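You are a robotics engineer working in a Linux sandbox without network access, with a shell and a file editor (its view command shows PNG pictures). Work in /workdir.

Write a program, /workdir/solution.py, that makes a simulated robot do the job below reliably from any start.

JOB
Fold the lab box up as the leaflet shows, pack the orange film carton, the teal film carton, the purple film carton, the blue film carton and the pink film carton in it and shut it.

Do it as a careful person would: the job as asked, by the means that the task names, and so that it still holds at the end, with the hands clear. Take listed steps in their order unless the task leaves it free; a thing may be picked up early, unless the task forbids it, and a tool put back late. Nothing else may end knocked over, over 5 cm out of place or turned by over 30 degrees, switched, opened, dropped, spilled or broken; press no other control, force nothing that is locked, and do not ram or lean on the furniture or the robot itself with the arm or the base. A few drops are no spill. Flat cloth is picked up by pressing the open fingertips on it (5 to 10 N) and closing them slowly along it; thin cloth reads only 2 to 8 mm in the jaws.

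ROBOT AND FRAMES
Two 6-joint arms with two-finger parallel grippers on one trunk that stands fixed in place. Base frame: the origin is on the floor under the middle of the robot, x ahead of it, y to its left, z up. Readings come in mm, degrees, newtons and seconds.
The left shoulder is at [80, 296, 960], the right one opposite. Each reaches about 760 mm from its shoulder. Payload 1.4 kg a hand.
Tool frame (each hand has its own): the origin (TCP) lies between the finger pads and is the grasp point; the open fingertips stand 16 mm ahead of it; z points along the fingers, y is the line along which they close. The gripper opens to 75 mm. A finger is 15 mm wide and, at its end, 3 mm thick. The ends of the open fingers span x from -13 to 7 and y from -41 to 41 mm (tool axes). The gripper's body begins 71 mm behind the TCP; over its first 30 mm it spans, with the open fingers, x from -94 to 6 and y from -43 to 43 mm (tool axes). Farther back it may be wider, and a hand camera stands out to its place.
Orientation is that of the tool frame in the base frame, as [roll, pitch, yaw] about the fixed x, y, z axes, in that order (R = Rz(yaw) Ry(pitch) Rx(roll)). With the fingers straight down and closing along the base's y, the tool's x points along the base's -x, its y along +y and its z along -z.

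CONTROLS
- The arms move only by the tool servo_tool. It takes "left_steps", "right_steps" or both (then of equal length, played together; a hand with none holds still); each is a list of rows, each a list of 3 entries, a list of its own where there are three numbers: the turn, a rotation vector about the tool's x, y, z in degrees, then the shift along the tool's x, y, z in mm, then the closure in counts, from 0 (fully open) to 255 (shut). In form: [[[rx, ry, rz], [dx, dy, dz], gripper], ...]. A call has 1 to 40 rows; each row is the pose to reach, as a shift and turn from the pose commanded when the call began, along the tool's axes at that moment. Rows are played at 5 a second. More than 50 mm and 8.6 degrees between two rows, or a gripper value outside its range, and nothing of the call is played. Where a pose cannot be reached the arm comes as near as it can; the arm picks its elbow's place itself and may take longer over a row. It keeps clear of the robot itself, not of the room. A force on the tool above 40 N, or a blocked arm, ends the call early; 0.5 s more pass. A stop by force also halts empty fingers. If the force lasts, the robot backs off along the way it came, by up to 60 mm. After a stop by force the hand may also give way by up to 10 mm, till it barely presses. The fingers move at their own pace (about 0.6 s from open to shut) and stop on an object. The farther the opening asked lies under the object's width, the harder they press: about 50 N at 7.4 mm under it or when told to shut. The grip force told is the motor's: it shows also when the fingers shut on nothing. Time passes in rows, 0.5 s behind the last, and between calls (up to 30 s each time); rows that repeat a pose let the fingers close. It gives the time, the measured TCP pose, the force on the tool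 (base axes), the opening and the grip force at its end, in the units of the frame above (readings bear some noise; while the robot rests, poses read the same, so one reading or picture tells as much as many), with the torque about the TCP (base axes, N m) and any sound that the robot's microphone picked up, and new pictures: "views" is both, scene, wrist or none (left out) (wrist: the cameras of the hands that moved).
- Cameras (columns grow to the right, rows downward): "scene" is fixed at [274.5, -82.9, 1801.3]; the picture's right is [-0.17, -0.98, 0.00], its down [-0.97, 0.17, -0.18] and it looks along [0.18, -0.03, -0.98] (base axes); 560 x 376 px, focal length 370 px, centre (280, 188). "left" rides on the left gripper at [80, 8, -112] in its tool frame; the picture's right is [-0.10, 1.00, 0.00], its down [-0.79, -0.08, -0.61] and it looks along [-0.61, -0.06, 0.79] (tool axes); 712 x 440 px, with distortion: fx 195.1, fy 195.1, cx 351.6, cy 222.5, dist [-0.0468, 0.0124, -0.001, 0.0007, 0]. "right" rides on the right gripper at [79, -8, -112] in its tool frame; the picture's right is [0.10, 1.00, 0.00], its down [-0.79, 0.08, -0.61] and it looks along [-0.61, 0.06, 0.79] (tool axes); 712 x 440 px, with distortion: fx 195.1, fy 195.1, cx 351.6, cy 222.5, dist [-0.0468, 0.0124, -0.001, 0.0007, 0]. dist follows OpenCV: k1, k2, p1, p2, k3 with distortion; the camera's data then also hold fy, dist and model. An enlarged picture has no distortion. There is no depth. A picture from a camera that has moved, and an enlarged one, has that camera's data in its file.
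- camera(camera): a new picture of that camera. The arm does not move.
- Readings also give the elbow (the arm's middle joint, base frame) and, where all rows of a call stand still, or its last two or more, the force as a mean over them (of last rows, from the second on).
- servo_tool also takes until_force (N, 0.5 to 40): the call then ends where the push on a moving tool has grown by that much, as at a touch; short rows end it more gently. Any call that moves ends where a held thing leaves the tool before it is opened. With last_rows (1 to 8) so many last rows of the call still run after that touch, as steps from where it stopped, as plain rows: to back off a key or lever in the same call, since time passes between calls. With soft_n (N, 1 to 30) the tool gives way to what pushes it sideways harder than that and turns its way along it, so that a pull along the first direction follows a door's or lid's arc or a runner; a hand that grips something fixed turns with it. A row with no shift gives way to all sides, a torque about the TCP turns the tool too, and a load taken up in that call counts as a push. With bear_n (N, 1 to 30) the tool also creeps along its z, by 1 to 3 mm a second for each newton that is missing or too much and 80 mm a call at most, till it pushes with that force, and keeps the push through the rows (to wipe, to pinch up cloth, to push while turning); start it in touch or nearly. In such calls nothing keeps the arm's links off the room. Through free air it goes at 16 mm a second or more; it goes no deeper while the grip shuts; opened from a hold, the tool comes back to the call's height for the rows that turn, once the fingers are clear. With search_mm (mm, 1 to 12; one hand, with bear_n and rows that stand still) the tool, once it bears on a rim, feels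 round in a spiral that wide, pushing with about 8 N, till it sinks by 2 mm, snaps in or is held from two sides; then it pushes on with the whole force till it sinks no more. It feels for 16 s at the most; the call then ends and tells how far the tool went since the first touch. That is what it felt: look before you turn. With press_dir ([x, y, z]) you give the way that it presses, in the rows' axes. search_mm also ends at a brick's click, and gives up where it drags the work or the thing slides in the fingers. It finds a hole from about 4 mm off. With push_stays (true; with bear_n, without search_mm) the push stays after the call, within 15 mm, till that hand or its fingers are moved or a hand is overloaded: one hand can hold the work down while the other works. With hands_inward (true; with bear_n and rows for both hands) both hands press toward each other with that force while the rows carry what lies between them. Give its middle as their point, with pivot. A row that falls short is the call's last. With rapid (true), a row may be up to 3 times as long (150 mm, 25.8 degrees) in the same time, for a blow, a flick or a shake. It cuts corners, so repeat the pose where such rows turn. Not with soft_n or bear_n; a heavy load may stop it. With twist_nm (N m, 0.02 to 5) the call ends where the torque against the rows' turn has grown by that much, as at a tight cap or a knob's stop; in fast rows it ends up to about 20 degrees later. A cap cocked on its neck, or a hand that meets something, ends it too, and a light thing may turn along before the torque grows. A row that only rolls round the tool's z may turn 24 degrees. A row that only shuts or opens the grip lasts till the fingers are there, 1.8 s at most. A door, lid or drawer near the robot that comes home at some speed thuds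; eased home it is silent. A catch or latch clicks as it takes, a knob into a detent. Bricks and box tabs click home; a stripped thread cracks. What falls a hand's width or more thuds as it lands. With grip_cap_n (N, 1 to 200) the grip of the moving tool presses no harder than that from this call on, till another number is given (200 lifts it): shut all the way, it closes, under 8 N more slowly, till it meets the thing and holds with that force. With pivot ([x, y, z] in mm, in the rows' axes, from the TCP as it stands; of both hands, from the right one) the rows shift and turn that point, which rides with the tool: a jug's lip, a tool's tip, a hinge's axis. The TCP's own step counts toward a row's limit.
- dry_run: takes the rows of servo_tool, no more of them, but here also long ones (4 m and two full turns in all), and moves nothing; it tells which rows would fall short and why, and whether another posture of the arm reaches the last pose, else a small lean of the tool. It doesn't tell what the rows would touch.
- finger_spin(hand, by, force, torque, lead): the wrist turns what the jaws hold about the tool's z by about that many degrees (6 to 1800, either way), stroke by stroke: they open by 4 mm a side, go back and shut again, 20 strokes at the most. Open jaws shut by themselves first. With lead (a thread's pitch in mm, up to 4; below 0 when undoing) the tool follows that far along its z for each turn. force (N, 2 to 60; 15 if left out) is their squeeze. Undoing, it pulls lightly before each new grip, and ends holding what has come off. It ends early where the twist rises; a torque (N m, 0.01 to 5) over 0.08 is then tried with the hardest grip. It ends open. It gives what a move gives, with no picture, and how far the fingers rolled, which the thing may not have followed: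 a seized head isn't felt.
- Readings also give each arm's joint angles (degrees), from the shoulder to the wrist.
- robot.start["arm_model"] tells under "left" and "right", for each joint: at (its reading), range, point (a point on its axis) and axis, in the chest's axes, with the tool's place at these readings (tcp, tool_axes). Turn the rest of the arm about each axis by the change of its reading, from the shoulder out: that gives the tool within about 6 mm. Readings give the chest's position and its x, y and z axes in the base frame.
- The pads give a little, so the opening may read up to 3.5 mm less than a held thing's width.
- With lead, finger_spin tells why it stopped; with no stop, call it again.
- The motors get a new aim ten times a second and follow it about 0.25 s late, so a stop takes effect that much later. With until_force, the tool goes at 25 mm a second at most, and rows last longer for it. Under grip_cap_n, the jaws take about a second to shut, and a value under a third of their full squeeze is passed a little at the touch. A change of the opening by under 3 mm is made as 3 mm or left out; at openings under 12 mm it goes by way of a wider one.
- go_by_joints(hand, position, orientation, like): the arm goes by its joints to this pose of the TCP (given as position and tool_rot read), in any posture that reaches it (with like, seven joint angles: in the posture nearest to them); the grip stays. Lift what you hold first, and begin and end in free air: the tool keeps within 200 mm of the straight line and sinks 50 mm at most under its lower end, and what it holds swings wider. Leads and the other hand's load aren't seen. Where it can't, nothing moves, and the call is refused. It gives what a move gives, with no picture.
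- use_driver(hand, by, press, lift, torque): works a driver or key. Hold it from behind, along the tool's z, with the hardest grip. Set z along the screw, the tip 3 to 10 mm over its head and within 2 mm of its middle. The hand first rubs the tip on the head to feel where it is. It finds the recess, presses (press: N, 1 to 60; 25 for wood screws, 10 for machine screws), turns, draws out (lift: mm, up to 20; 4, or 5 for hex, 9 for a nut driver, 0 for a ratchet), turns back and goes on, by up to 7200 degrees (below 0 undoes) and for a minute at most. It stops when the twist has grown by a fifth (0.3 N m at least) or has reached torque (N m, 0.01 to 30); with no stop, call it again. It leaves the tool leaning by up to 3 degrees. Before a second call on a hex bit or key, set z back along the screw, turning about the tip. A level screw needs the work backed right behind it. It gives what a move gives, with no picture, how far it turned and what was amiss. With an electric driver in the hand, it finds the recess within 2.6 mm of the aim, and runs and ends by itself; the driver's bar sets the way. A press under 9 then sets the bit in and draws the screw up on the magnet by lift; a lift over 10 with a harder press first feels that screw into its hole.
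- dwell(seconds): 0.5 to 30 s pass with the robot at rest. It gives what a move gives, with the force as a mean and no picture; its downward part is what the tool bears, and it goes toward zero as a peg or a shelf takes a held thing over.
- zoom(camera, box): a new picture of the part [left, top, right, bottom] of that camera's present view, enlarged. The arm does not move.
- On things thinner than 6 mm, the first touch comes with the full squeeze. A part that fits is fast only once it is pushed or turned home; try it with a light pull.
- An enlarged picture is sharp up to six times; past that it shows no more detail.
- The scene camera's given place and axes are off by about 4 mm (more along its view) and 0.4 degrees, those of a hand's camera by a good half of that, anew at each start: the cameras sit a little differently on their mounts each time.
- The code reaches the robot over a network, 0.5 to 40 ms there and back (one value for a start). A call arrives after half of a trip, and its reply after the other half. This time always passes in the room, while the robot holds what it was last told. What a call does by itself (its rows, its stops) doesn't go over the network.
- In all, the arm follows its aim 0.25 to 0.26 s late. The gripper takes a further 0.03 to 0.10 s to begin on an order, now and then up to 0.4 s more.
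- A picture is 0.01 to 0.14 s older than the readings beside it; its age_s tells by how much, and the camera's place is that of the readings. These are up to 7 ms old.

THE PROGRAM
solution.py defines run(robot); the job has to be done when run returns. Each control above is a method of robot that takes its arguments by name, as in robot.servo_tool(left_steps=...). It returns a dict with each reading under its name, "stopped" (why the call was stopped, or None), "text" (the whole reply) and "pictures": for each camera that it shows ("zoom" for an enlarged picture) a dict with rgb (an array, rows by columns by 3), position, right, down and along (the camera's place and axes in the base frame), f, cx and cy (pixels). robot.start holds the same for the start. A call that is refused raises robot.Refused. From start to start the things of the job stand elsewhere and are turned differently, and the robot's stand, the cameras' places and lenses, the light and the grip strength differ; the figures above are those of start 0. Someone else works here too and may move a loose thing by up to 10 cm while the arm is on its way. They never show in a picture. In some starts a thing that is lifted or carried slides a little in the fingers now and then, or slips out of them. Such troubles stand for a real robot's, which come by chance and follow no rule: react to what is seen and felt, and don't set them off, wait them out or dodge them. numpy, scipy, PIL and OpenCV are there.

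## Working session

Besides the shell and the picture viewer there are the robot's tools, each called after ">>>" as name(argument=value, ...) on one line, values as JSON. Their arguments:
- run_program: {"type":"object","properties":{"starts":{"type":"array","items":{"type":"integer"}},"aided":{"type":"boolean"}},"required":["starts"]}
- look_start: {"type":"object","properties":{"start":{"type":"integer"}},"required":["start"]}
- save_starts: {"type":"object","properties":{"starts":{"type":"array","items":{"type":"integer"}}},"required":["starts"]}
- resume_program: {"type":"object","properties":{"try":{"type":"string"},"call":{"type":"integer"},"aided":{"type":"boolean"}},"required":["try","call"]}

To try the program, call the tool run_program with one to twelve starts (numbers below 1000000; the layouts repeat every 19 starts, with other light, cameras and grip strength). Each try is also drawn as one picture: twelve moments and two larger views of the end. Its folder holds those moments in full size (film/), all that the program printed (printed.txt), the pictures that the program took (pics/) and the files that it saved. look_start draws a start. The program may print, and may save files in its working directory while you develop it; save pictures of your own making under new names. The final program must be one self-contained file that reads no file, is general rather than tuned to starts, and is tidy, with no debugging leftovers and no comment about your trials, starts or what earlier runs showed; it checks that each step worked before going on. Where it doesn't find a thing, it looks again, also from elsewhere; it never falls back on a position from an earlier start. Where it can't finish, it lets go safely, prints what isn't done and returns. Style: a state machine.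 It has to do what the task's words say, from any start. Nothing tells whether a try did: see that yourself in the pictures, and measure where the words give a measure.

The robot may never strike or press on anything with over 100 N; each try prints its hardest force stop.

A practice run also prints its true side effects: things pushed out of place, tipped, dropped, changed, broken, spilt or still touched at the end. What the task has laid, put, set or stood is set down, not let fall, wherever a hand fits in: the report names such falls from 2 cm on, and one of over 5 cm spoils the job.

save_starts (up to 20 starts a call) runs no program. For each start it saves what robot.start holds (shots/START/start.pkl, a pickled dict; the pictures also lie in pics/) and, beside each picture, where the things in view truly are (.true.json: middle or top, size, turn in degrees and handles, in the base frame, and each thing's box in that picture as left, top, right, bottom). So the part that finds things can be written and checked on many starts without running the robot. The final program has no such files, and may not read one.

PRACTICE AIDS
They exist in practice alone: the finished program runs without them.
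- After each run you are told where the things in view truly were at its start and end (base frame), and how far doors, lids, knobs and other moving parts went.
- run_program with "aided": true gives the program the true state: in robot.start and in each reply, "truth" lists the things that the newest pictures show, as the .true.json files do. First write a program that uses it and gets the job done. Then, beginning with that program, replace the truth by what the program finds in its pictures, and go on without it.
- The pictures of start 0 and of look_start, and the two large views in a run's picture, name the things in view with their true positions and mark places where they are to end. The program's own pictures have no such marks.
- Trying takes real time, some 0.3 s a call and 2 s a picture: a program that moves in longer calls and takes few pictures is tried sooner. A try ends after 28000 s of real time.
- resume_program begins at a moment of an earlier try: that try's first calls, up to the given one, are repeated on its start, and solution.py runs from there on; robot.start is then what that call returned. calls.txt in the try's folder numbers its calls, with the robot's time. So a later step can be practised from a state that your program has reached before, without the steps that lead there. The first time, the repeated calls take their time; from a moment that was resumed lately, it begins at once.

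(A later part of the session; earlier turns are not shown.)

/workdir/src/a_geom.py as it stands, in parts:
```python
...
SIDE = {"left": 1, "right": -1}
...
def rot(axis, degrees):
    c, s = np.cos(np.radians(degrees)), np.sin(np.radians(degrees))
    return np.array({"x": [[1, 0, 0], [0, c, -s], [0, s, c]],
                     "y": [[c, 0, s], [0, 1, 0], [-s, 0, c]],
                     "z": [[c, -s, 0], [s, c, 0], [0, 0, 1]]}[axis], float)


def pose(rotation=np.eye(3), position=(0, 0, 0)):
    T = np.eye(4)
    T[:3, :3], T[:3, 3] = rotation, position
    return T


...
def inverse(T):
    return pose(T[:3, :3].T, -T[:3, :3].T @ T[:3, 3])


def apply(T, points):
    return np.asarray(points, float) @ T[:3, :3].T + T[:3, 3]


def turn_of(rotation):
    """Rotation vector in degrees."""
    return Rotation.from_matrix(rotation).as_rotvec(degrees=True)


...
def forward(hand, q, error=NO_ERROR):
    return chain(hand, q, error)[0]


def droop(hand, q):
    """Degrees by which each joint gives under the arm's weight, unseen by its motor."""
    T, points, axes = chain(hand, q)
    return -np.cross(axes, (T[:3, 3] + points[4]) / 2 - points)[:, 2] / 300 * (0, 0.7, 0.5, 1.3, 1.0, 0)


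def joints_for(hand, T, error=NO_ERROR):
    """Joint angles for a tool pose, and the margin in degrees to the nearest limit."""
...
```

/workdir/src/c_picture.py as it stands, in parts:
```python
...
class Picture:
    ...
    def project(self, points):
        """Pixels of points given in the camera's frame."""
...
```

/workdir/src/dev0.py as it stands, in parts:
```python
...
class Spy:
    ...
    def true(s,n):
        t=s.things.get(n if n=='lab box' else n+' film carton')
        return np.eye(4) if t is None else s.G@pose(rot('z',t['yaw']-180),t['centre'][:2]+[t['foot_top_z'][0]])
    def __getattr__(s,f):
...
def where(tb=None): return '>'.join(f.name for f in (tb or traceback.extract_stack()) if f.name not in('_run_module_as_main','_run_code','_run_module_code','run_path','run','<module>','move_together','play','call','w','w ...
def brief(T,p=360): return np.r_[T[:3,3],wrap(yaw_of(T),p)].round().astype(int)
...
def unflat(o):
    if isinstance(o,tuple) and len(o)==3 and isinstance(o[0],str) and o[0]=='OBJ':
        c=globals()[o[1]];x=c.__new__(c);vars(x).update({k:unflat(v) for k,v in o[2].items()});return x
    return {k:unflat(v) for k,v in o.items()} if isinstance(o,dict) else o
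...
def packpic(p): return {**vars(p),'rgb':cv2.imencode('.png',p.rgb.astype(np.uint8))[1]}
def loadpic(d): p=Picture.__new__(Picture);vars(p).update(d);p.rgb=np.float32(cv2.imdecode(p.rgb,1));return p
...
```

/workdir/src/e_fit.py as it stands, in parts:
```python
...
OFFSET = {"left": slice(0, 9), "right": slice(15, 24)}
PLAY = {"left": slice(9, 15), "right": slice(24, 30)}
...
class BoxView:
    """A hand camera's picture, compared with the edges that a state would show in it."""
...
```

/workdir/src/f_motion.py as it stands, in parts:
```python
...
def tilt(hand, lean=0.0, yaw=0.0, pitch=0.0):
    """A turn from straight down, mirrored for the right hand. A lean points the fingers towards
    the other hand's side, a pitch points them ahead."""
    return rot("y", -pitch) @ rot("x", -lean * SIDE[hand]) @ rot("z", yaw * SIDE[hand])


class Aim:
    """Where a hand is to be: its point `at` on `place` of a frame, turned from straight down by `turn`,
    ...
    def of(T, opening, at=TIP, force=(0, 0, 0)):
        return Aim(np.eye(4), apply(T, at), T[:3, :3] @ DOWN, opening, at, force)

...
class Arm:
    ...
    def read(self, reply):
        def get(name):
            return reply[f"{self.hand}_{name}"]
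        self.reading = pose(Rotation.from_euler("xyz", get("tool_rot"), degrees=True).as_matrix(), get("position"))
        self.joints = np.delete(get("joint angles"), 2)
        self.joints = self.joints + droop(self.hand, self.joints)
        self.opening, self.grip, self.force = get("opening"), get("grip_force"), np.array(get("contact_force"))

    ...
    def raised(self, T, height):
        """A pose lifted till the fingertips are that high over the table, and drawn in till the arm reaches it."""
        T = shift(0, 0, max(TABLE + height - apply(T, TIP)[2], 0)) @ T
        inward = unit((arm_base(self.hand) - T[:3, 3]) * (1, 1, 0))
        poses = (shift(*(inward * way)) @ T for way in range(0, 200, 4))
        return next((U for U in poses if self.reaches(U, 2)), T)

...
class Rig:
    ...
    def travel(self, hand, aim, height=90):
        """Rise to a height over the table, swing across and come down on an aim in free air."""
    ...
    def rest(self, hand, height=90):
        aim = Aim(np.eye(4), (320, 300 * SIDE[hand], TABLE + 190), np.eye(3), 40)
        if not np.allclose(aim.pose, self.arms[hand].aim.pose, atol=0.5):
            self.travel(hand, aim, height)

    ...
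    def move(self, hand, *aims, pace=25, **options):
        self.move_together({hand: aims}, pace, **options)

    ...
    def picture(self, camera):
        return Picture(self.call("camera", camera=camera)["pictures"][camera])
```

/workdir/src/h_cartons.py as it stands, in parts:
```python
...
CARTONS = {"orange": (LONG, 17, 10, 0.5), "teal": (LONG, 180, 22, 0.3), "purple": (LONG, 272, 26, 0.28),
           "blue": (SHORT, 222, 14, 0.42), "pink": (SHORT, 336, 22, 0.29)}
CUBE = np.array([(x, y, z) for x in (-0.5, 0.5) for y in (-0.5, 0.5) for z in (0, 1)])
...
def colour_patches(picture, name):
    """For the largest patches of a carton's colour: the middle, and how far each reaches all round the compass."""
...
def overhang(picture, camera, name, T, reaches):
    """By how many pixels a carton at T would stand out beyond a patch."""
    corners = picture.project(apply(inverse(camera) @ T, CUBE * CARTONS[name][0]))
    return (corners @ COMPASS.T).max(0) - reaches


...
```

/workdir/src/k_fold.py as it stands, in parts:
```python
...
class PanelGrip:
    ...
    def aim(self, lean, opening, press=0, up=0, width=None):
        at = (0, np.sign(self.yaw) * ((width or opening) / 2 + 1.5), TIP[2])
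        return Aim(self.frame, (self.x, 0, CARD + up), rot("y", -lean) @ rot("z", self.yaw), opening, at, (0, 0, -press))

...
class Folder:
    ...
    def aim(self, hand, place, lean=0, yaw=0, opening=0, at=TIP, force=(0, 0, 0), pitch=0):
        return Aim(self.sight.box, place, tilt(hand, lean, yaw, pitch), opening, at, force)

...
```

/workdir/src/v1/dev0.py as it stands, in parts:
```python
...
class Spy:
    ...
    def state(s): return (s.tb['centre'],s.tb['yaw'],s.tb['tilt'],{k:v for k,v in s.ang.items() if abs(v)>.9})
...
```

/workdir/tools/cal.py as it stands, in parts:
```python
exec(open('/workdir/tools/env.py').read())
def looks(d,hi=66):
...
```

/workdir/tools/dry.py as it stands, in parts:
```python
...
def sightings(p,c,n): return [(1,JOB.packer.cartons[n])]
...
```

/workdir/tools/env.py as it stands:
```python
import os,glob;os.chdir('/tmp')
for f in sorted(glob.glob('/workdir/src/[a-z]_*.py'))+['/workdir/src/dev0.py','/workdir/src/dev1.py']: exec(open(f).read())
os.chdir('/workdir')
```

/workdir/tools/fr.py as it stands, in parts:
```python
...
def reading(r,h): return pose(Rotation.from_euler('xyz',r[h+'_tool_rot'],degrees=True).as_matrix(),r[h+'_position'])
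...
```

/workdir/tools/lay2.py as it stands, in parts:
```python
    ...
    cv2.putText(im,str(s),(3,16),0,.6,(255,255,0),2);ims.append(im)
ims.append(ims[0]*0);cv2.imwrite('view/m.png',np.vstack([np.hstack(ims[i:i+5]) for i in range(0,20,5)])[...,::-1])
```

```bash
cd /workdir && cat > tools/cam.py <<'E'
exec(open('/workdir/tools/env.py').read())
# cam.py run:call:name ...
ims=[]
for a in sys.argv[1:]:
    r,c,n=a.split(':');d=pickle.load(open('runs/%s/cam_%s.pkl'%(r.replace('_','_start'),c),'rb'));p=loadpic(d['p']);cam=d['camera']
    t=d['things'][n+' film carton'];true=pose(rot('z',t['yaw']),t['centre'][:2]+[t['foot_top_z'][0]])
    ss=sightings(p,cam,n);print(a,'true',brief(true,180),[('%.2f'%l,brief(T,180)) for l,T in ss],'tool',d['tool'][:3,3].round(),d['opening'])
    k=2.5;im=cv2.resize(np.clip(255*(p.rgb/np.percentile(p.rgb,98))**.7,0,255).astype(np.uint8),None,fx=k,fy=k,interpolation=cv2.INTER_CUBIC)
    for T,col in [(true,(255,0,0))]+[(T,(0,255,0)) for l,T in ss]:
        for u in p.project(apply(inverse(cam)@T,CUBE*CARTONS[n][0])): cv2.circle(im,tuple(np.int32(u*k+k/2)),2,col,-1)
    u=p.project(apply(inverse(cam)@true,(0,0,15)))*k;x,y=int(np.clip(u[0],200,712*k-200)),int(np.clip(u[1],180,440*k-180))
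    ims.append(im[y-180:y+180,x-200:x+200,::-1])
while len(ims)%3: ims.append(ims[0]*0)
cv2.imwrite('view/m.png',np.vstack([np.hstack(ims[i:i+3]) for i in range(0,len(ims),3)]))
E
grep -E "pick|no|TROUB" runs/105_start4/log.txt | head -20; python3 tools/cam.py 105_4:100:blue 105_4:103:blue 105_4:106:blue 105_4:109:blue 105_4:88:purple 105_4:95:purple
```

```text
 pick 66 orange l cost 15 [530  89 740  16]
 pick 85 purple l cost 15 [521  18 740 -12]
  -> no 51.7
 pick 92 purple l cost 15 [524  17 740 -11]
  TIGHT 93 {'joint': -8} clear_space>pick>travel
  -> no 51.7
 pick 95 blue r cost 0 [501 -86 740  -9]
  TIGHT 98 {'joint': -24} clear_space>pick>travel
  -> no 60.9
 pick 100 blue r cost 0 [515 -89 740 -11]
  TIGHT 101 {'joint': -28} clear_space>pick>travel
  -> no 60.9
 pick 103 blue r cost 15 [520 -95 740 -11]
  TIGHT 104 {'joint': -29} clear_space>pick>travel
  -> no 60.9
 pick 106 blue r cost 0 [503 -83 740  -9]
  TIGHT 107 {'joint': -23} clear_space>pick>travel
  -> no 60.9
 pick 109 blue r cost 0 [517 -92 740 -11]
  TIGHT 110 {'joint': -29} clear_space>pick>travel
105_4:100:blue true [504 -87 740 -10] [('0.78', array([515, -89, 740, -11]))] tool [502. -82. 832.] 60.9
105_4:103:blue true [504 -87 740 -10] [('0.77', array([520, -95, 740, -11]))] tool [511. -91. 824.] 60.9
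105_4:106:blue true [504 -87 740 -10] [('0.67', array([503, -83, 740,  -9]))] tool [502. -92. 822.] 60.9
105_4:109:blue true [504 -87 740 -10] [('0.79', array([517, -92, 740, -11]))] tool [505. -84. 831.] 60.9
105_4:88:purple true [522  15 740 -11] [('0.81', array([524,  17, 740, -11]))] tool [503.  18. 828.] 51.7
105_4:95:purple true [550 111 740 -15] [('0.84', array([551, 110, 740, -12]))] tool [501.  23. 810.] 51.7
```

View /workdir/view/m.png

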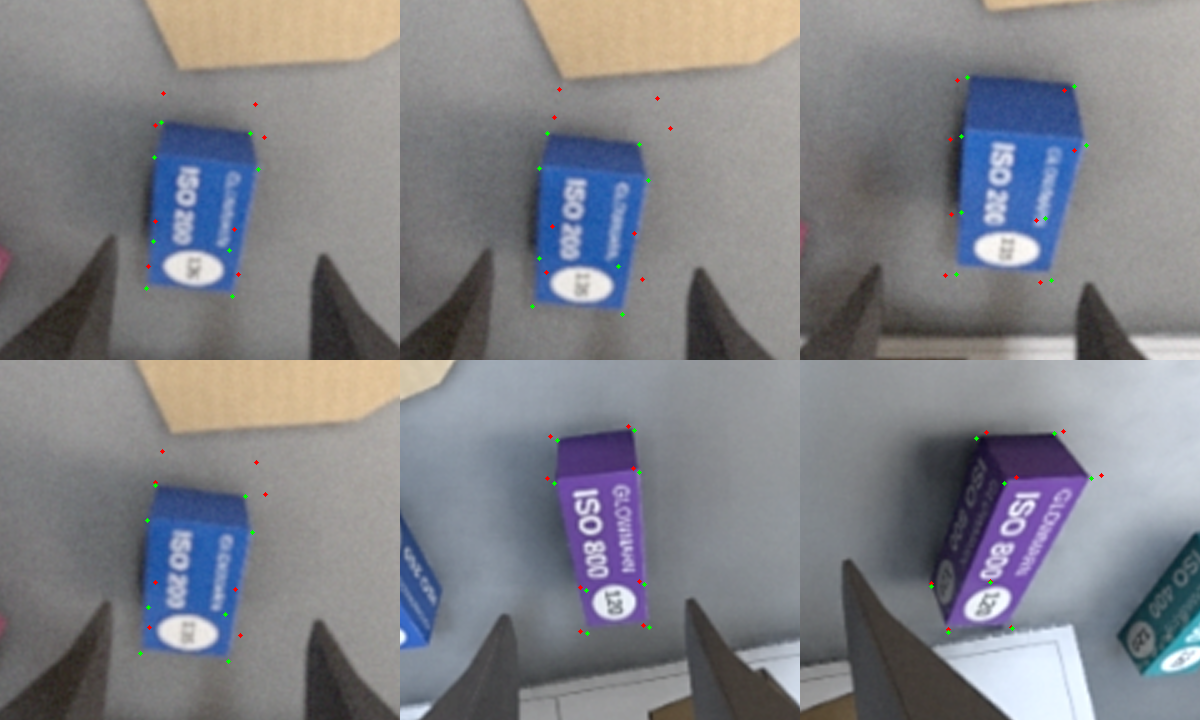

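```bash
cd /workdir && cat > /tmp/t.py <<'E'
exec(open('/workdir/tools/env.py').read())
for c in (100,103,106,109,112,115):
    j,s,tag=pickle.load(open('runs/105_start4/st_%d.pkl'%c,'rb'));J=unflat(j);a=J.rig.arms['right']
    d=pickle.load(open('runs/105_start4/cam_%d.pkl'%c,'rb'))
    q=a.joints-droop('right',a.joints)
    print(c,q,'fk-read',(forward('right',q)-a.reading)[:3,3],turn_of(forward('right',q)[:3,:3].T@a.reading[:3,:3]),'cam',(d['p']['place']-a.reading@a.mount)[:3,3], 'aim',a.aim.pose[:3,3],a.pose[:3,3],a.force)
print(a.error,J.sight.state[OFFSET['right']],J.sight.state[PLAY['right']],np.sqrt(J.sight.covariance.diagonal()[OFFSET['right']]))
for f in sorted(glob.glob('runs/105_start4/look_*.pkl'),key=lambda f:int(f.split('_')[-1][:-4])):
    d=pickle.load(open(f,'rb'))
    if d['hand']=='right': print(f[-6:-4],d['postures']['right'][0],d['state'][OFFSET['right']],d['state'][PLAY['right']])
E
python3 /tmp/t.py; cat tools/cal.py | head -40
```

```text
100 [24.5 63.9 38.8 71.8 90.6 31.9] fk-read [ 0.1 -0.   0.6] [ 0.1  0.1 -0.1] cam [0.8 2.2 2.4] aim [501.5 -85.9 826. ] [501.6 -81.8 831.6] [3.8 1.5 0.9]
103 [23.1 68.5 31.5 75.5 90.9 32.3] fk-read [-0.1  0.   0.1] [-0.1 -0.   0.1] cam [1.3 2.2 1.9] aim [511.7 -91.  826. ] [511.1 -91.1 824.4] [1.3 0.7 1.7]
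106 [ 26.4  48.   70.   46.  100.   35.3] fk-read [-0.   0.4 -0.2] [ 0.1  0.  -0. ] cam [0.7 2.3 2. ] aim [504.9 -91.6 825.5] [501.8 -92.2 821.9] [-1.6 -2.   0.5]
109 [24.1 65.3 36.3 73.1 90.7 32.2] fk-read [-0.  -0.1 -0.5] [ 0.  -0.1 -0. ] cam [1.  2.5 2. ] aim [503.1 -83.2 826. ] [505.  -84.  830.6] [ 4.2  2.4 -0.3]
112 [22.6 68.9 30.7 75.8 91.  32. ] fk-read [-0.4  0.3  0.1] [-0.   0.   0.1] cam [1.1 2.3 1.9] aim [513.5 -93.6 826. ] [513.9 -94.9 824.4] [0.  0.7 2.2]
115 [26.4 47.9 69.1 46.1 99.7 34.4] fk-read [ 0.1 -0.4  0.2] [-0.  -0.  -0.1] cam [0.4 2.5 2.2] aim [505.4 -91.  825.5] [505.4 -90.1 826.6] [-0.5 -0.5  1. ]
[ 0.4 -1.1  0.4  3.7 -0.9  1.7 20.  -5.5 -4.3] [ 0.4 -1.1  0.5  3.7 -0.9  1.8 20.  -5.5 -4.3] [ 0.  -0.  -0.1 -0.  -0.  -0.1] [0.3 0.3 0.4 0.5 0.2 0.3 2.2 1.9 2.2]
37 [34.1 18.4 73.8 81.4 94.3 33.6] [ 0.  -0.9  0.9  3.1 -0.8  0.7 19.3 -3.  -2.9] [-0.   0.   0.   0.1  0.   0. ]
49 [ 40.3  39.7  82.6  54.9  91.1 -35.1] [ 0.  -1.   0.9  2.9 -0.7  0.8 18.6 -3.  -2.3] [ 0.  -0.1 -0.1 -0.1 -0.1  0. ]
52 [  2.8  19.9 118.9  35.8  51.3   2.9] [ 0.6 -1.   0.6  3.5 -0.9  2.1 19.2 -6.9 -3.8] [ 0.1 -0.  -0.1 -0.  -0.3 -0. ]
55 [ 21.2  12.5 118.   40.   77.   80.3] [ 0.7 -1.1  0.6  3.3 -0.8  2.2 19.  -7.1 -3.7] [-0.  -0.  -0.1 -0.2 -0.   0.1]
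58 [ 46.9   2.3 123.3  30.  112.4  21. ] [ 0.4 -0.9  0.4  3.7 -0.8  1.8 19.5 -5.5 -4.2] [-0.   0.1 -0.  -0.2  0.2 -0. ]
61 [ 21.6   0.9 100.   51.8 100.   18.4] [ 0.4 -1.   0.5  3.6 -0.9  1.8 19.7 -5.6 -3.8] [ 0.1  0.1  0.  -0.1 -0.2  0.1]
64 [ 38.8  21.5  87.1  48.4 106.2  34.5] [ 0.4 -1.1  0.5  3.7 -0.9  1.8 20.  -5.5 -4.3] [ 0.  -0.  -0.1 -0.  -0.  -0.1]
exec(open('/workdir/tools/env.py').read())
def looks(d,hi=66):
    fs=sorted(glob.glob('/workdir/runs/%s/look_*.pkl'%d),key=lambda f:int(f.split('_')[-1][:-4]))
    return [f for f in fs if int(f.split('_')[-1][:-4])<hi]
def truebox(d):
    t=d['things']['lab box'];return on_table(t['centre'][0],t['centre'][1],t['yaw']-180)
DIRS=['097_start%d'%k for k in(0,1,2,3,4,6)]+['077_start5','077_start9','076_start13','076_start18','073_start7','073_start8']
if __name__=='__main__':
  for r in DIRS:
    D=[pickle.load(open(f,'rb')) for f in looks(r)];o=[]
    for h in HANDS:
        H=[d for d in D if d['hand']==h][1:];Q=[]
        for d in H:
            s=d['state'];q=d['postures'][h][0];T=forward(h,q+s[OFFSET[h]]+s[PLAY[h]])
            Q.append(joints_for(h,truebox(d)@inverse(on_table(*s[PLACE]))@T)[0]-q)
        o+=[np.mean(Q,0),np.std(Q,0).max().round(1)]
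    print(r[9:],*o,brief(inverse(truebox(D[-1]))@on_table(*D[-1]['state'][PLACE]))[[0,1,3]])
```

```bash
cd /workdir && cat src/e_fit.py; ls runs/105_start4/film | head -20; tail -30 runs/105_start4/printed.txt; sed -n '95,104p' runs/105_start4/calls.txt | cut -c1-200
```

```text
# ---------------------------------------------------------------- fitting the box to a picture
# One vector holds all that is estimated. For each arm: its lasting errors, and the play of its joints,
# which goes with the posture. For the box: x, y and yaw on the table, and every crease's angle.

OFFSET = {"left": slice(0, 9), "right": slice(15, 24)}
PLAY = {"left": slice(9, 15), "right": slice(24, 30)}
PLACE = slice(30, 33)
ANGLES = slice(33, 33 + len(PANELS))
ANGLE = {name: ANGLES.start + i for i, name in enumerate(PANELS)}


def on_table(x, y, yaw=0.0):
    return pose(rot("z", yaw), (x, y, TABLE))


def panel_places(state):
    poses = panel_poses(dict(zip(PANELS, state[ANGLES])))
    return on_table(*state[PLACE]) @ np.array([poses[name] for name in PANELS])


def panel_corners(state):
    return [apply(T, [(x, y, 0) for x, y in panel[3]]) for T, panel in zip(panel_places(state), PANELS.values())]


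def edge_points(state):
    T = panel_places(state)[EDGE_PANEL]
    return np.einsum("nij,nj->ni", T[:, :3, :3], EDGE_POINT) + T[:, :3, 3]


class BoxView:
    """A hand camera's picture, compared with the edges that a state would show in it."""

    def __init__(self, picture, hand, arms):
        self.picture, self.hand, self.mount = picture, hand, arms[hand].mount
        self.postures = {name: (arm.joints, arm.opening) for name, arm in arms.items()}
        rgb = cv2.GaussianBlur(picture.rgb, (0, 0), 0.5)
        light = rgb.sum(-1) + 20
        self.features = np.dstack([(rgb[..., 0] - rgb[..., 2]) / light, np.log(light)])

    def tool(self, state, hand):
        return chain(hand, self.postures[hand][0] + state[PLAY[hand]], state[OFFSET[hand]])

    def camera(self, state):
        return self.tool(state, self.hand)[0] @ self.mount

    def hands(self, state):
        return np.vstack([hand_solids(self.tool(state, hand)[0], self.postures[hand][1], hand != self.hand)
                          for hand in HANDS])

    def locate(self, state, chosen):
        """Points, pixels, pixel steps along a millimetre, and unit normals of the chosen edge samples."""
        T, into = panel_places(state)[EDGE_PANEL[chosen]], inverse(self.camera(state))
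        points = np.einsum("nij,nj->ni", T[:, :3, :3], EDGE_POINT[chosen]) + T[:, :3, 3]
        onward = points + np.einsum("nij,nj->ni", T[:, :3, :3], EDGE_DIRECTION[chosen])
        pixels = self.picture.project(apply(into, points))
        along = self.picture.project(apply(into, onward)) - pixels
        return points, pixels, along, unit(along[:, ::-1] * (1, -1) + 1e-9)

    def visible(self, state, panels=None):
        """The edge samples in sight, and for each the side on which the box ends there (0 within it)."""
        folded = (EDGE_CREASE < 0) | (state[ANGLES][EDGE_CREASE] > 20)
        chosen = np.flatnonzero(folded if panels is None else folded & panels[EDGE_PANEL])
        points, pixels, along, normals = self.locate(state, chosen)
        camera = self.camera(state)
        eye, box = camera[:3, 3], PANEL_SOLIDS @ np.linalg.inv(panel_places(state))
        keep = np.flatnonzero(self.picture.holds(pixels) & (np.linalg.norm(along, axis=1) > 0.2))
        keep = keep[first_hit(np.vstack([box, self.hands(state)]), eye, points[keep]) > 1]
        points = points[keep]
        aside = normals[keep] @ camera[:3, :2].T * ((points - eye) @ camera[:3, 2:3]) * 0.5 / self.picture.focal[0]
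        ahead, behind = (np.isinf(first_hit(box, eye, points + k * aside)) & np.isinf(first_hit(box, eye, points + 6 * k * aside))
                         for k in (1, -1))
        return chosen[keep], ahead.astype(int) - behind

    def strength(self, state, edges, offsets, span=0.75):
        """From 0 to 1, how much the picture looks like each edge at these offsets across it."""
        chosen, outward = edges
        _, pixels, along, normals = self.locate(state, chosen)
        across = pixels[:, None] + np.r_[offsets - span, offsets + span][:, None] * normals[:, None]
        values = sum(sample(self.features, across + k * along[:, None]) for k in (-2.7, -0.9, 0.9, 2.7)) / 4
        change = values[:, :len(offsets)] - values[:, len(offsets):]
        colour, light = np.maximum(change[..., 0] * outward[:, None], 0) / 0.03, np.abs(change[..., 1]) / 0.09
        contrast = np.where(outward[:, None] != 0, colour, light) ** 2
        return contrast / (1 + contrast)

    def score(self, state, panels=None):
        edges = self.visible(state, panels)
        if len(edges[0]) == 0:
            return 0.0
        return (self.strength(state, edges, np.array([-0.4, 0.4])).mean(1) - 0.25) @ (1 + np.abs(edges[1]))

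    def agreement(self, state):
        """The share of the box's outline that the picture bears out, and the number of samples on it."""
        chosen, outward = self.visible(state)
        outline = chosen[outward != 0], outward[outward != 0]
        if len(outline[0]) == 0:
            return 0.0, 0
        return (self.strength(state, outline, np.zeros(1), span=1.6) > 0.5).mean(), len(outline[0])

    def slopes(self, state, chosen):
        """How far each sample moves across its edge, in pixels, for each unit of the state."""
        points, pixels, _, normals = self.locate(state, chosen)
        into, panels = inverse(self.camera(state)), panel_places(state)
        per_mm = np.column_stack([((self.picture.project(apply(into, points + step)) - pixels) * normals).sum(1)
                                  for step in 0.1 * np.eye(3)]) * 10

        def per_degree(centres, axes):
            return np.radians(np.cross(points, per_mm) @ axes.T - per_mm @ np.cross(axes, centres).T)

        centres = np.array([apply(T, (*p[1], CARD / 2)) for T, p in zip(panels, PANELS.values())])
        axes = np.array([T[:3, :2] @ p[2] for T, p in zip(panels, PANELS.values())])
        slopes = np.zeros((len(chosen), len(state)))
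        slopes[:, PLAY[self.hand]] = -per_degree(*self.tool(state, self.hand)[1:])
        slopes[:, OFFSET[self.hand]] = np.column_stack([slopes[:, PLAY[self.hand]], -per_mm])
        slopes[:, PLACE] = np.column_stack([per_mm[:, :2], per_degree(centres[:1], np.eye(3)[2:])])
        slopes[:, ANGLES] = per_degree(centres, axes) * CARRIES[:, EDGE_PANEL[chosen]].T
        return slopes

    def refine(self, state, prior, weight, reaches, panels=None):
        """Draw the state onto the picture's edges, sought within ever shorter reaches (pixels).
        `weight` is the inverse covariance of the `prior`; the result's is returned with it."""
        information = weight
        for reach in reaches:
            chosen, outward = self.visible(state, panels)
            if reach > 3:
                chosen, outward = chosen[outward != 0], outward[outward != 0]
            offsets = np.linspace(-1.5 * reach, 1.5 * reach, int(3 * reach) + 9)
            for _ in range(2 if len(chosen) else 0):
                strength = self.strength(state, (chosen, outward), offsets)
                left, middle, right = strength[:, :-2], strength[:, 1:-1], strength[:, 2:]
                peaks = middle * (middle >= np.maximum(left, right)) * np.exp(-0.5 * (offsets[1:-1] / reach) ** 2)
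                best = np.arange(len(chosen)), peaks.argmax(1)
                lopsided = (left - right)[best] / (2 * (left - 2 * middle + right)[best] - 1e-6)
                miss = offsets[1:-1][best[1]] + np.clip(lopsided, -0.5, 0.5) * (offsets[1] - offsets[0])
                trust = np.clip(peaks[best] - 0.2, 0, None) * np.where(outward != 0, 1.0, 0.5)
                slopes, step = self.slopes(state, chosen), np.zeros(len(state))
                for tolerance in (reach, reach / 2, reach / 4 + 0.2, reach / 8 + 0.4):
                    weighted = slopes.T * trust / (1 + ((miss - slopes @ step) / tolerance) ** 2) ** 2
                    information = weight + weighted @ slopes
                    step = np.linalg.solve(information, weighted @ miss + weight @ (prior - state))
                state = state + step
        return state, information

    def sweep(self, state, name, low, high):
        """The state with one crease at the angle that fits the picture best."""
        panels = CARRIES[PANEL_NAMES.index(name)]
        trials = np.repeat([state], int((high - low) / (1 if name in ("back", "lid") else 2)) + 1, axis=0)
        trials[:, ANGLE[name]] = np.linspace(low, high, len(trials))
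        return max(trials, key=lambda trial: self.score(trial, panels))
00_0s.png
01_10s.png
02_23s.png
03_46s.png
04_60s.png
05_73s.png
06_89s.png
07_103s.png
08_119s.png
09_141s.png
10_157s.png
11_165s.png
95 129.0 s camera
96 133.2 s servo_tool
97 133.9 s go_by_joints
98 138.7 s servo_tool
99 139.4 s go_by_joints
100 139.4 s camera
101 140.6 s servo_tool
102 141.3 s go_by_joints
103 141.3 s camera
104 144.2 s servo_tool
```

View /workdir/runs/105_start4/film.png

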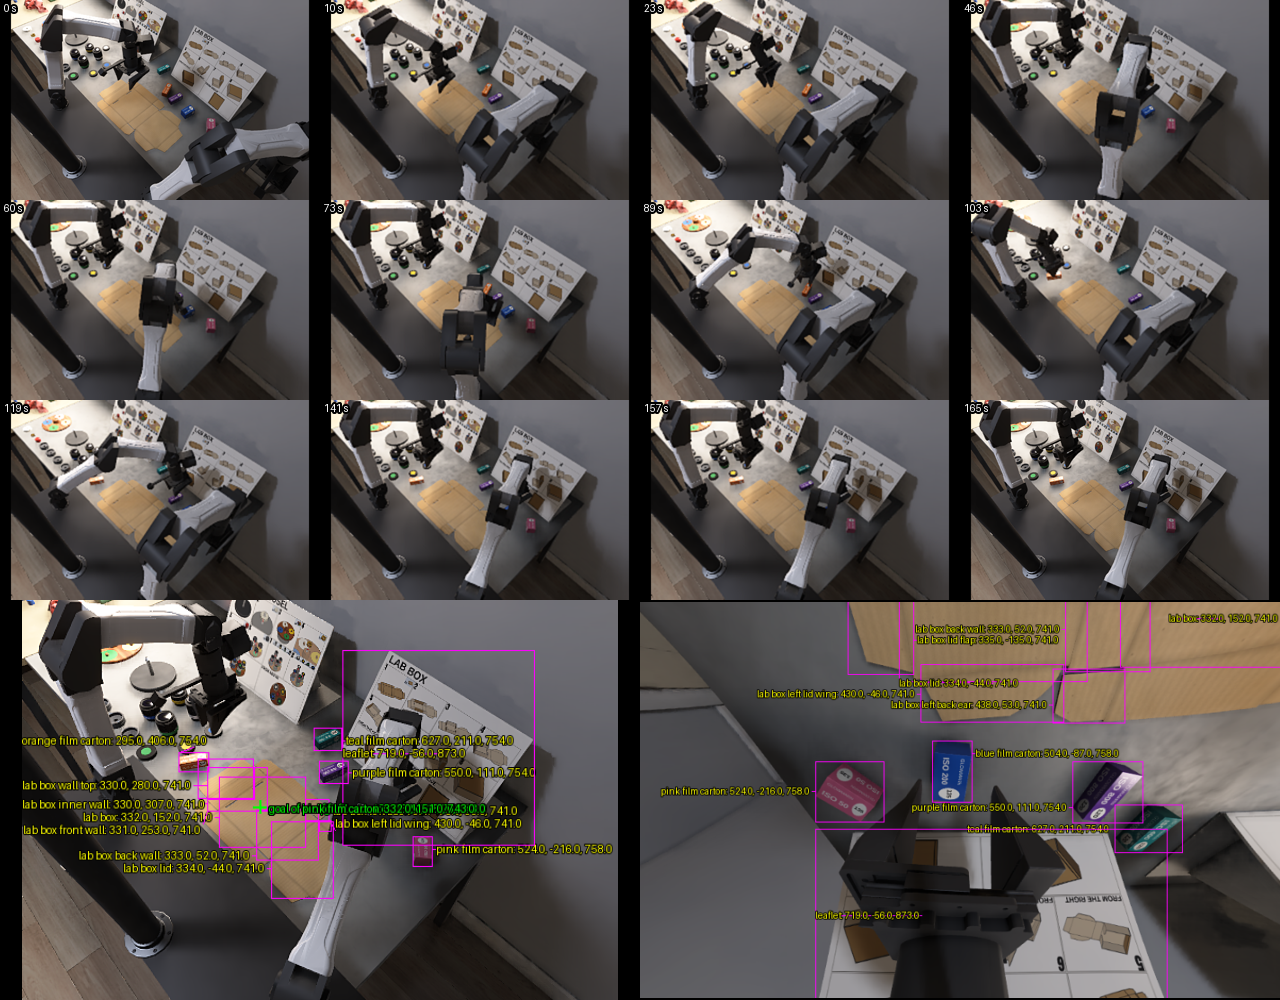

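```bash
cd /workdir && cat > tools/camfit.py <<'E'
exec(open('/workdir/tools/env.py').read())
import types
def camfit(f):
    d=pickle.load(open(f,'rb'));p=loadpic(d['p']);cam=d['camera'];th=d['things']
    tr={n:pose(rot('z',th[n+' film carton']['yaw']),th[n+' film carton']['centre'][:2]+[th[n+' film carton']['foot_top_z'][0]]) for n in CARTONS}
    mount=inverse(d['tool'])@cam;h='left' if mount[1,3]>0 else 'right';st=d['state'].copy();err=st[OFFSET[h]]
    q=joints_for(h,d['tool'],err)[0];st[PLAY[h]]=0
    obs=[]
    for n,T in tr.items():
        for mid,r in colour_patches(p,n):
            if np.linalg.norm(p.project(apply(inverse(cam)@T,(0,0,15)))-mid)<25: obs.append((n,r))
    def res(x):
        c=forward(h,q+x,err)@mount;o=[x*.15]
        for n,r in obs:
            e=overhang(p,c,n,tr[n],r);o.append(np.where(e<0,e,np.sqrt(np.log1p(e**2))))
        return np.concatenate(o)
    r=least_squares(res,np.zeros(6)+.01,loss='soft_l1');U=forward(h,q+r.x,err)
    print(f[5:].replace('start','').replace('cam_','')[:-4],h[0],len(obs),q.round().astype(int),'dq',r.x,'dT',(U-d['tool'])[:3,3].round(),turn_of(U[:3,:3]@d['tool'][:3,:3].T),round(r.cost))
for a in sys.argv[1:]:
    for f in sorted(glob.glob('runs/%s*/cam_*.pkl'%a),key=lambda f:(f.split('/')[1],int(f.split('_')[-1][:-4]))): camfit(f)
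E
python3 tools/camfit.py 105_start4 105_start0 | cut -c1-150;  python3 tools/camfit.py 105_start2 | head -14
```

```text
105_4/69 l 4 [25 53 63 52 97 39] dq [ 0.  -1.5  1.8 -0.9 -0.4 -0.3] dT [-3. -0.  4.] [-0.5 -0.3 -0.4] 49
105_4/88 l 4 [32 58 53 53 92 17] dq [ 0.1 -1.5  1.9 -0.8 -0.5 -0.6] dT [-3. -0.  4.] [-0.4 -0.1 -0.8] 28
105_4/95 l 4 [32 61 51 54 93 19] dq [-0.3 -1.2  1.4 -0.3 -0.7 -0.7] dT [-2.  2.  4.] [-0.5  0.3 -0.5] 30
105_4/100 r 4 [25 65 39 72 91 32] dq [ 0.4 -1.7  2.5  0.5 -0.8 -0.4] dT [-11.   1.   5.] [0.2 1.5 0.8] 67
105_4/103 r 4 [23 70 32 75 91 32] dq [ 1.  -2.7  4.4 -0.1 -1.3 -0.1] dT [-16.   6.   5.] [0.5 2.  1.1] 64
105_4/106 r 4 [ 26  49  70  46 100  35] dq [-0.8 -0.1 -1.4  2.3 -1.  -0.7] dT [-0. -5.  7.] [0.4 1.1 0. ] 65
105_4/109 r 4 [24 66 37 73 91 32] dq [ 0.7 -0.7  0.6  1.9 -1.  -0.1] dT [-12.   4.   5.] [0.2 2.  0.9] 62
105_4/112 r 4 [23 70 31 76 91 32] dq [ 1.  -3.4  5.9 -1.  -1.2 -0. ] dT [-16.   6.   5.] [0.5 1.8 1. ] 72
105_4/115 r 4 [ 26  49  70  46 100  34] dq [-0.8  0.4 -2.4  3.1 -1.2 -0.6] dT [ 0. -4.  7.] [0.4 1.5 0. ] 66
105_4/118 r 4 [24 67 37 73 91 32] dq [ 0.7 -0.3 -0.   2.4 -1.2 -0.2] dT [-12.   4.   5.] [0.3 2.3 0.9] 69
105_4/121 r 4 [ 27  49  70  46 100  35] dq [-0.9  0.6 -2.7  3.3 -1.2 -0.7] dT [ 1. -5.  6.] [ 0.3  1.7 -0. ] 68
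105_4/124 r 4 [24 67 37 73 91 33] dq [ 0.8 -0.5  0.5  1.9 -0.9  0. ] dT [-12.   4.   4.] [0.  2.1 0.8] 69
105_0/69 r 5 [27 50 72 34 95  6] dq [-0.  -1.1  1.2 -1.   0.5 -0.1] dT [ 1. -1.  4.] [-0.  -1.  -0.1] 69
105_0/89 l 2 [ 7 65 41 63 90 96] dq [-0.4 -3.   4.  -2.  -1.  -1.3] dT [-3.  1.  9.] [-0.9 -0.8 -1. ] 46
105_0/111 l 4 [ 28  58  56  40 103  28] dq [-0.1 -1.8  2.6 -1.8 -0.1 -0. ] dT [-1.  1.  4.] [-0.6 -0.8 -0. ] 41
105_0/116 r 4 [ 29  59  60  30 105  18] dq [ 0.1 -0.9  0.7 -0.4  0.5 -0.2] dT [ 0. -0.  6.] [-0.1 -0.8 -0. ] 63
105_2/69 l 3 [  7  59  52  61  79 -44] dq [-1.   1.4 -4.2  3.5 -1.8 -0.8] dT [2. 3. 7.] [-1.5  0.7 -0.2] 70
105_2/88 l 2 [ 21  61  54  42  95 -80] dq [-0.4 -1.1  0.9 -0.5 -1.3  0.2] dT [0. 0. 5.] [-1.4 -0.2 -0. ] 28
105_2/103 l 5 [33 21 72 84 94 31] dq [ 0.2 -0.9  0.7 -0.1  0.2  0.2] dT [-3.  1.  2.] [-0.  -0.4  0. ] 80
105_2/106 l 4 [19  7 95 58 98 15] dq [ 2.4 -4.6  4.1 -1.   2.3  1.6] dT [-17.  -3.   6.] [ 0.8 -2.1 -0. ] 42
105_2/109 l 4 [ 36  26  83  54 104  31] dq [ 1.4 -1.5  2.3 -1.3  1.6  1.3] dT [-7. -3.  0.] [ 0.4 -1.3  0.3] 50
105_2/114 r 3 [34 16 77 78 92 34] dq [-0.5  0.4 -0.3  0.1 -0.5 -0.8] dT [ 2. -1. -1.] [0.2 0.4 0.3] 47
105_2/117 r 4 [19  3 99 53 96 18] dq [ 0.7 -2.6  4.1 -2.8  0.3  0.1] dT [-7.  1. -5.] [ 0.2 -1.4  0.5] 53
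105_2/120 r 4 [ 37  22  88  49 102  34] dq [ 1.5 -0.4  0.8 -0.6  1.5  1.4] dT [-5.  5. -1.] [-0.5 -1.  -0.3] 53
105_2/125 l 1 [10 61 56 41 88 86] dq [-0.8  0.1 -1.   0.6 -1.5 -0.5] dT [3. 4. 5.] [-1.2 -0.1 -0.4] 5
105_2/142 l 5 [33 20 72 84 94 31] dq [-0.1 -1.3  1.4 -0.4 -0.  -0.1] dT [-3.  3.  1.] [-0.2 -0.3  0. ] 83
105_2/145 l 4 [19  7 95 58 97 15] dq [ 2.1 -3.5  2.4  0.1  1.9  1.4] dT [-14.  -4.   7.] [ 0.7 -1.5 -0.1] 39
105_2/148 l 4 [ 36  26  82  55 104  31] dq [ 1.4 -1.2  1.1 -0.1  1.5  1.4] dT [-7. -4.  4.] [ 0.3 -1.   0.4] 55
105_2/153 r 3 [34 16 77 78 92 34] dq [-1.   0.9 -0.8  0.2 -0.6 -1.4] dT [ 5. -2. -1.] [0.2 0.5 0.5] 44
105_2/156 r 4 [ 19   2 100  53  96  18] dq [-0.1 -2.1  3.  -2.  -0.4 -0.6] dT [-5. -2. -2.] [ 0.5 -1.   0.5] 51
```

```bash
cd /workdir && ls tools view | tr '\n' ' '; cat src/x3.py; cat > src/x4.py <<'E'
def go(tag):
    rig,sight=JOB.rig,JOB.sight;out=[]
    last={};f=rig.call
    def call(c,**k):
        r=f(c,**k)
        if 'left_position' in r: last.update({k:v for k,v in r.items() if k not in('pictures','truth','text')})
        return r
    rig.call=call
    def shot(h,tag):
        v=BoxView(rig.picture(h),h,rig.arms)
        pickle.dump(dict(p=packpic(v.picture),hand=h,mount=v.mount,postures=v.postures,state=sight.state,things=S.things,read=dict(last),heading=rig.arms[h].heading,command=rig.arms[h].command,tag=tag),open('shot_%d.pkl'%S.n,'wb'))
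    for h in ('right','left'):
        arm=rig.arms[h];s=SIDE[h]
        for k,(pl,pitch,yaw) in enumerate((((502,85,815),0,0),((502,85,815),15,0),((380,40,830),0,0),((380,40,830),25,0),((380,40,830),0,70),((300,0,830),0,-60),((560,85,830),35,0))):
            A=Aim(np.eye(4),np.multiply(pl,(1,s,1)),tilt(h,0,yaw,pitch),75);A=Aim.of(arm.raised(A.pose,0),75);rig.travel(h,A);shot(h,(k,'travel'))
            q=joints_for(h,A.pose,arm.error)[0]
            for j in ((0,3,4,5) if k in(0,2) else (0,) if k<4 else ()):
                for sg in(1,-1):
                    dq=np.zeros(6);dq[j]=-sg*(3 if j==0 else 4)
                    rig.move(h,Aim.of(forward(h,q+dq,arm.error),75),Aim.of(forward(h,q+dq,arm.error),75),A,A,pace=10);shot(h,(k,j,sg))
        rig.rest(h)
E
./mk 'FROM="105_start4@66"' x4
```

```text
tools: bare.py cal.py cam.py camfit.py colfit.py dry.py ed.py env.py errfit.py fr.py hand.py handrect.py kinfit.py lay2.py layouts.py mont.py ov.py pics.py plot.py pnp0.py rect.py s1.py t1.py t2.py t3.py t4.py tv.py  view: D.pkl a.png b.png bare_5.npy caldata.pkl col.pkl dry.pkl layouts.pkl m.png m47.png rect.png st_033_start17_20.pkl st_033_start17_57.pkl st_033_start5_20.pkl st_033_start5_75.pkl st_033_start8_20.pkl st_036_start17_20.pkl st_036_start5_20.pkl st_036_start8_20.pkl st_037_start17_112.pkl st_037_start17_20.pkl st_037_start5_120.pkl st_037_start5_20.pkl st_037_start5_212.pkl st_037_start8_118.pkl st_037_start8_20.pkl st_037_start8_216.pkl st_038_start17_152.pkl st_038_start17_20.pkl st_038_start17_89.pkl st_038_start5_146.pkl st_038_start5_20.pkl st_038_start5_89.pkl st_039_start5_157.pkl st_039_start5_179.pkl st_040_start5_213.pkl st_042_start5_249.pkl st_044_start5_272.pkl st_044_start5_286.pkl st_044_start5_311.pkl st_046_start5_176.pkl st_047_start5_194.pkl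 st_047_start5_236.pkl st_047_start5_268.pkl st_047_start5_302.pkl st_048_start5_336.pkl st_049_start5_284.pkl st_049_start5_303.pkl st_049_start5_309.pkl st_052_start5_362.pkl st_055_start5_603.pkl st_055_start5_626.pkl st_058_start5_519.pkl st_058_start5_541.pkl st_059_start10_20.pkl st_059_start2_20.pkl st_059_start9_20.pkl st_060_start5_590.pkl st_060_start5_637.pkl st_061_start5_574.pkl st_061_start5_606.pkl st_061_start5_672.pkl st_062_start5_631.pkl st_062_start5_643.pkl st_063_start5_598.pkl st_064_start5_643.pkl st_065_start5_654.pkl st_065_start5_704.pkl st_066_start5_694.pkl st_067_start5_583.pkl st_067_start5_602.pkl st_067_start5_621.pkl st_068_start5_623.pkl st_069_start5_623.pkl st_070_start5_618.pkl st_070_start5_643.pkl st_071_start5_645.pkl st_072_start5_646.pkl state_009_23.pkl state_010_23.pkl state_010_73.pkl state_011_32.pkl state_011_58.pkl state_012_20.pkl state_012_28.pkl state_012_54.pkl state_014_40.pkl state_014_66.pkl state_015_137.pkl state_019_25.pkl state_019_82.pkl state_021_65.pkl state_022_184.pkl state_026_103.pkl state_026_60.pkl state_029_120.pkl state_030_126.pkl state_031_128.pkl state_031_175.pkl table_13.pkl table_18.pkl table_2.pkl table_5.pkl table_9.pkl FROM="101_start3@436"
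def go(tag):
    F=JOB.folder;R=JOB.rig;L=R.arms['left'];clasp=L.aim.pose
    def st(t): S.camera(camera='right');log(t,S.n,R.clicks,'o%.1f g%.0f'%(L.opening,L.grip),[round(S.ang[k],1) for k in("front","rim","inner")],L.force.round())
    def tipped(a,o): return Aim.of(clasp@shift(0,0,16)@pose(clasp[:3,:3].T@rot('x',a)@clasp[:3,:3])@shift(0,0,-16),o)
    for cap,a in ((22,0),(35,0),(22,6),(22,12)):
        F.persist("left",[tipped(a,14)]*5,grip_cap_n=200);st('open')
        F.persist("left",[tipped(a,0)]*10,grip_cap_n=cap);st('shut %d %d'%(cap,a))
        if R.clicks: break
```

>>> resume_program(try="105_start4", call=66, aided=true)

```text
start 4: the program ran to its end; ended at 227 s after 128 calls; force stops 0; side effects: none; picture: runs/106_start4/film.png
truly, at the start (base frame, mm): lab box middle [332.0, 152.0, 741.0], turned -179.0 degrees; orange film carton middle [531.0, 87.0, 754.0], turned 21.0 degrees; lab box inside top [332.0, 151.0, 743.0], turned -179.0 degrees; teal film carton middle [627.0, 211.0, 754.0], turned -11.0 degrees; purple film carton middle [522.0, 15.0, 754.0], turned -11.0 degrees; blue film carton middle [504.0, -87.0, 758.0], turned -10.0 degrees; pink film carton middle [524.0, -216.0, 758.0], turned 40.0 degrees; lab box right side middle [226.0, 151.0, 741.0], turned to -0.0 degrees (shut 90.0, open 0.0); lab box back wall middle [333.0, 52.0, 741.0], turned to -0.0 degrees (shut 90.0, open 0.0); lab box right back ear middle [228.0, 51.0, 741.0], turned to 0.0 degrees (shut 90.0, open 0.0); lab box front wall middle [331.0, 253.0, 741.0], turned to -0.0 degrees (shut 90.0, open 0.0); lab box left side middle [437.0, 154.0, 741.0], turned to -0.0 degrees (shut 90.0, open 0.0); lab box right front ear middle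 [225.0, 253.0, 741.0], turned to -0.0 degrees (shut 90.0, open 0.0); lab box wall top middle [330.0, 280.0, 741.0], turned to -0.0 degrees (shut 90.0, open 0.0); lab box left back ear middle [438.0, 53.0, 741.0], turned to 0.0 degrees (shut 90.0, open 0.0); lab box inner wall middle [330.0, 307.0, 741.0], turned to 0.0 degrees (shut 90.0, open 0.0)
truly, at the end (base frame, mm): lab box middle [332.0, 152.0, 741.0], turned -179.0 degrees; orange film carton middle [549.0, 155.0, 754.0], turned 23.0 degrees; lab box inside top [332.0, 151.0, 743.0], turned -179.0 degrees; teal film carton middle [627.0, 211.0, 754.0], turned -11.0 degrees; purple film carton middle [522.0, 15.0, 754.0], turned -11.0 degrees; blue film carton middle [504.0, -87.0, 758.0], turned -10.0 degrees; pink film carton middle [524.0, -216.0, 758.0], turned 40.0 degrees; lab box inner wall middle [330.0, 307.0, 741.0], turned to 0.0 degrees (shut 90.0, open 0.0); lab box wall top middle [330.0, 280.0, 741.0], turned to -0.0 degrees (shut 90.0, open 0.0); lab box front wall middle [331.0, 253.0, 741.0], turned to -0.0 degrees (shut 90.0, open 0.0); lab box right front ear middle [225.0, 253.0, 741.0], turned to -0.0 degrees (shut 90.0, open 0.0); lab box left front ear middle [436.0, 256.0, 741.0], turned to -0.0 degrees (shut 90.0, open 0.0); yellow-dotted cap middle [315.0, 475.0, 746.0], turned 90.0 degrees; lab box lid flap middle [335.0, -135.0, 741.0], turned to 0.0 degrees (shut 90.0, open 0.0); lab box right side middle [226.0, 151.0, 741.0], turned to -0.0 degrees (shut 90.0, open 0.0); lab box left side middle [437.0, 154.0, 741.0], turned to -0.0 degrees (shut 90.0, open 0.0)
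truly, parts that move: lab box right side turns from 90 (shut) to 0 (open) degrees: -0 at the start, -0 to -0 on the way, -0 at the end; lab box back wall turns from 90 (shut) to 0 (open) degrees: -0 at the start, -0 to -0 on the way, -0 at the end; lab box right back ear turns from 90 (shut) to 0 (open) degrees: 0 at the start, 0 to 0 on the way, 0 at the end; lab box front wall turns from 90 (shut) to 0 (open) degrees: -0 at the start, -0 to -0 on the way, -0 at the end; lab box left side turns from 90 (shut) to 0 (open) degrees: -0 at the start, -0 to -0 on the way, -0 at the end; lab box right front ear turns from 90 (shut) to 0 (open) degrees: -0 at the start, -0 to -0 on the way, -0 at the end; lab box wall top turns from 90 (shut) to 0 (open) degrees: -0 at the start, -0 to -0 on the way, -0 at the end; lab box left back ear turns from 90 (shut) to 0 (open) degrees: 0 at the start, 0 to 0 on the way, 0 at the end
```

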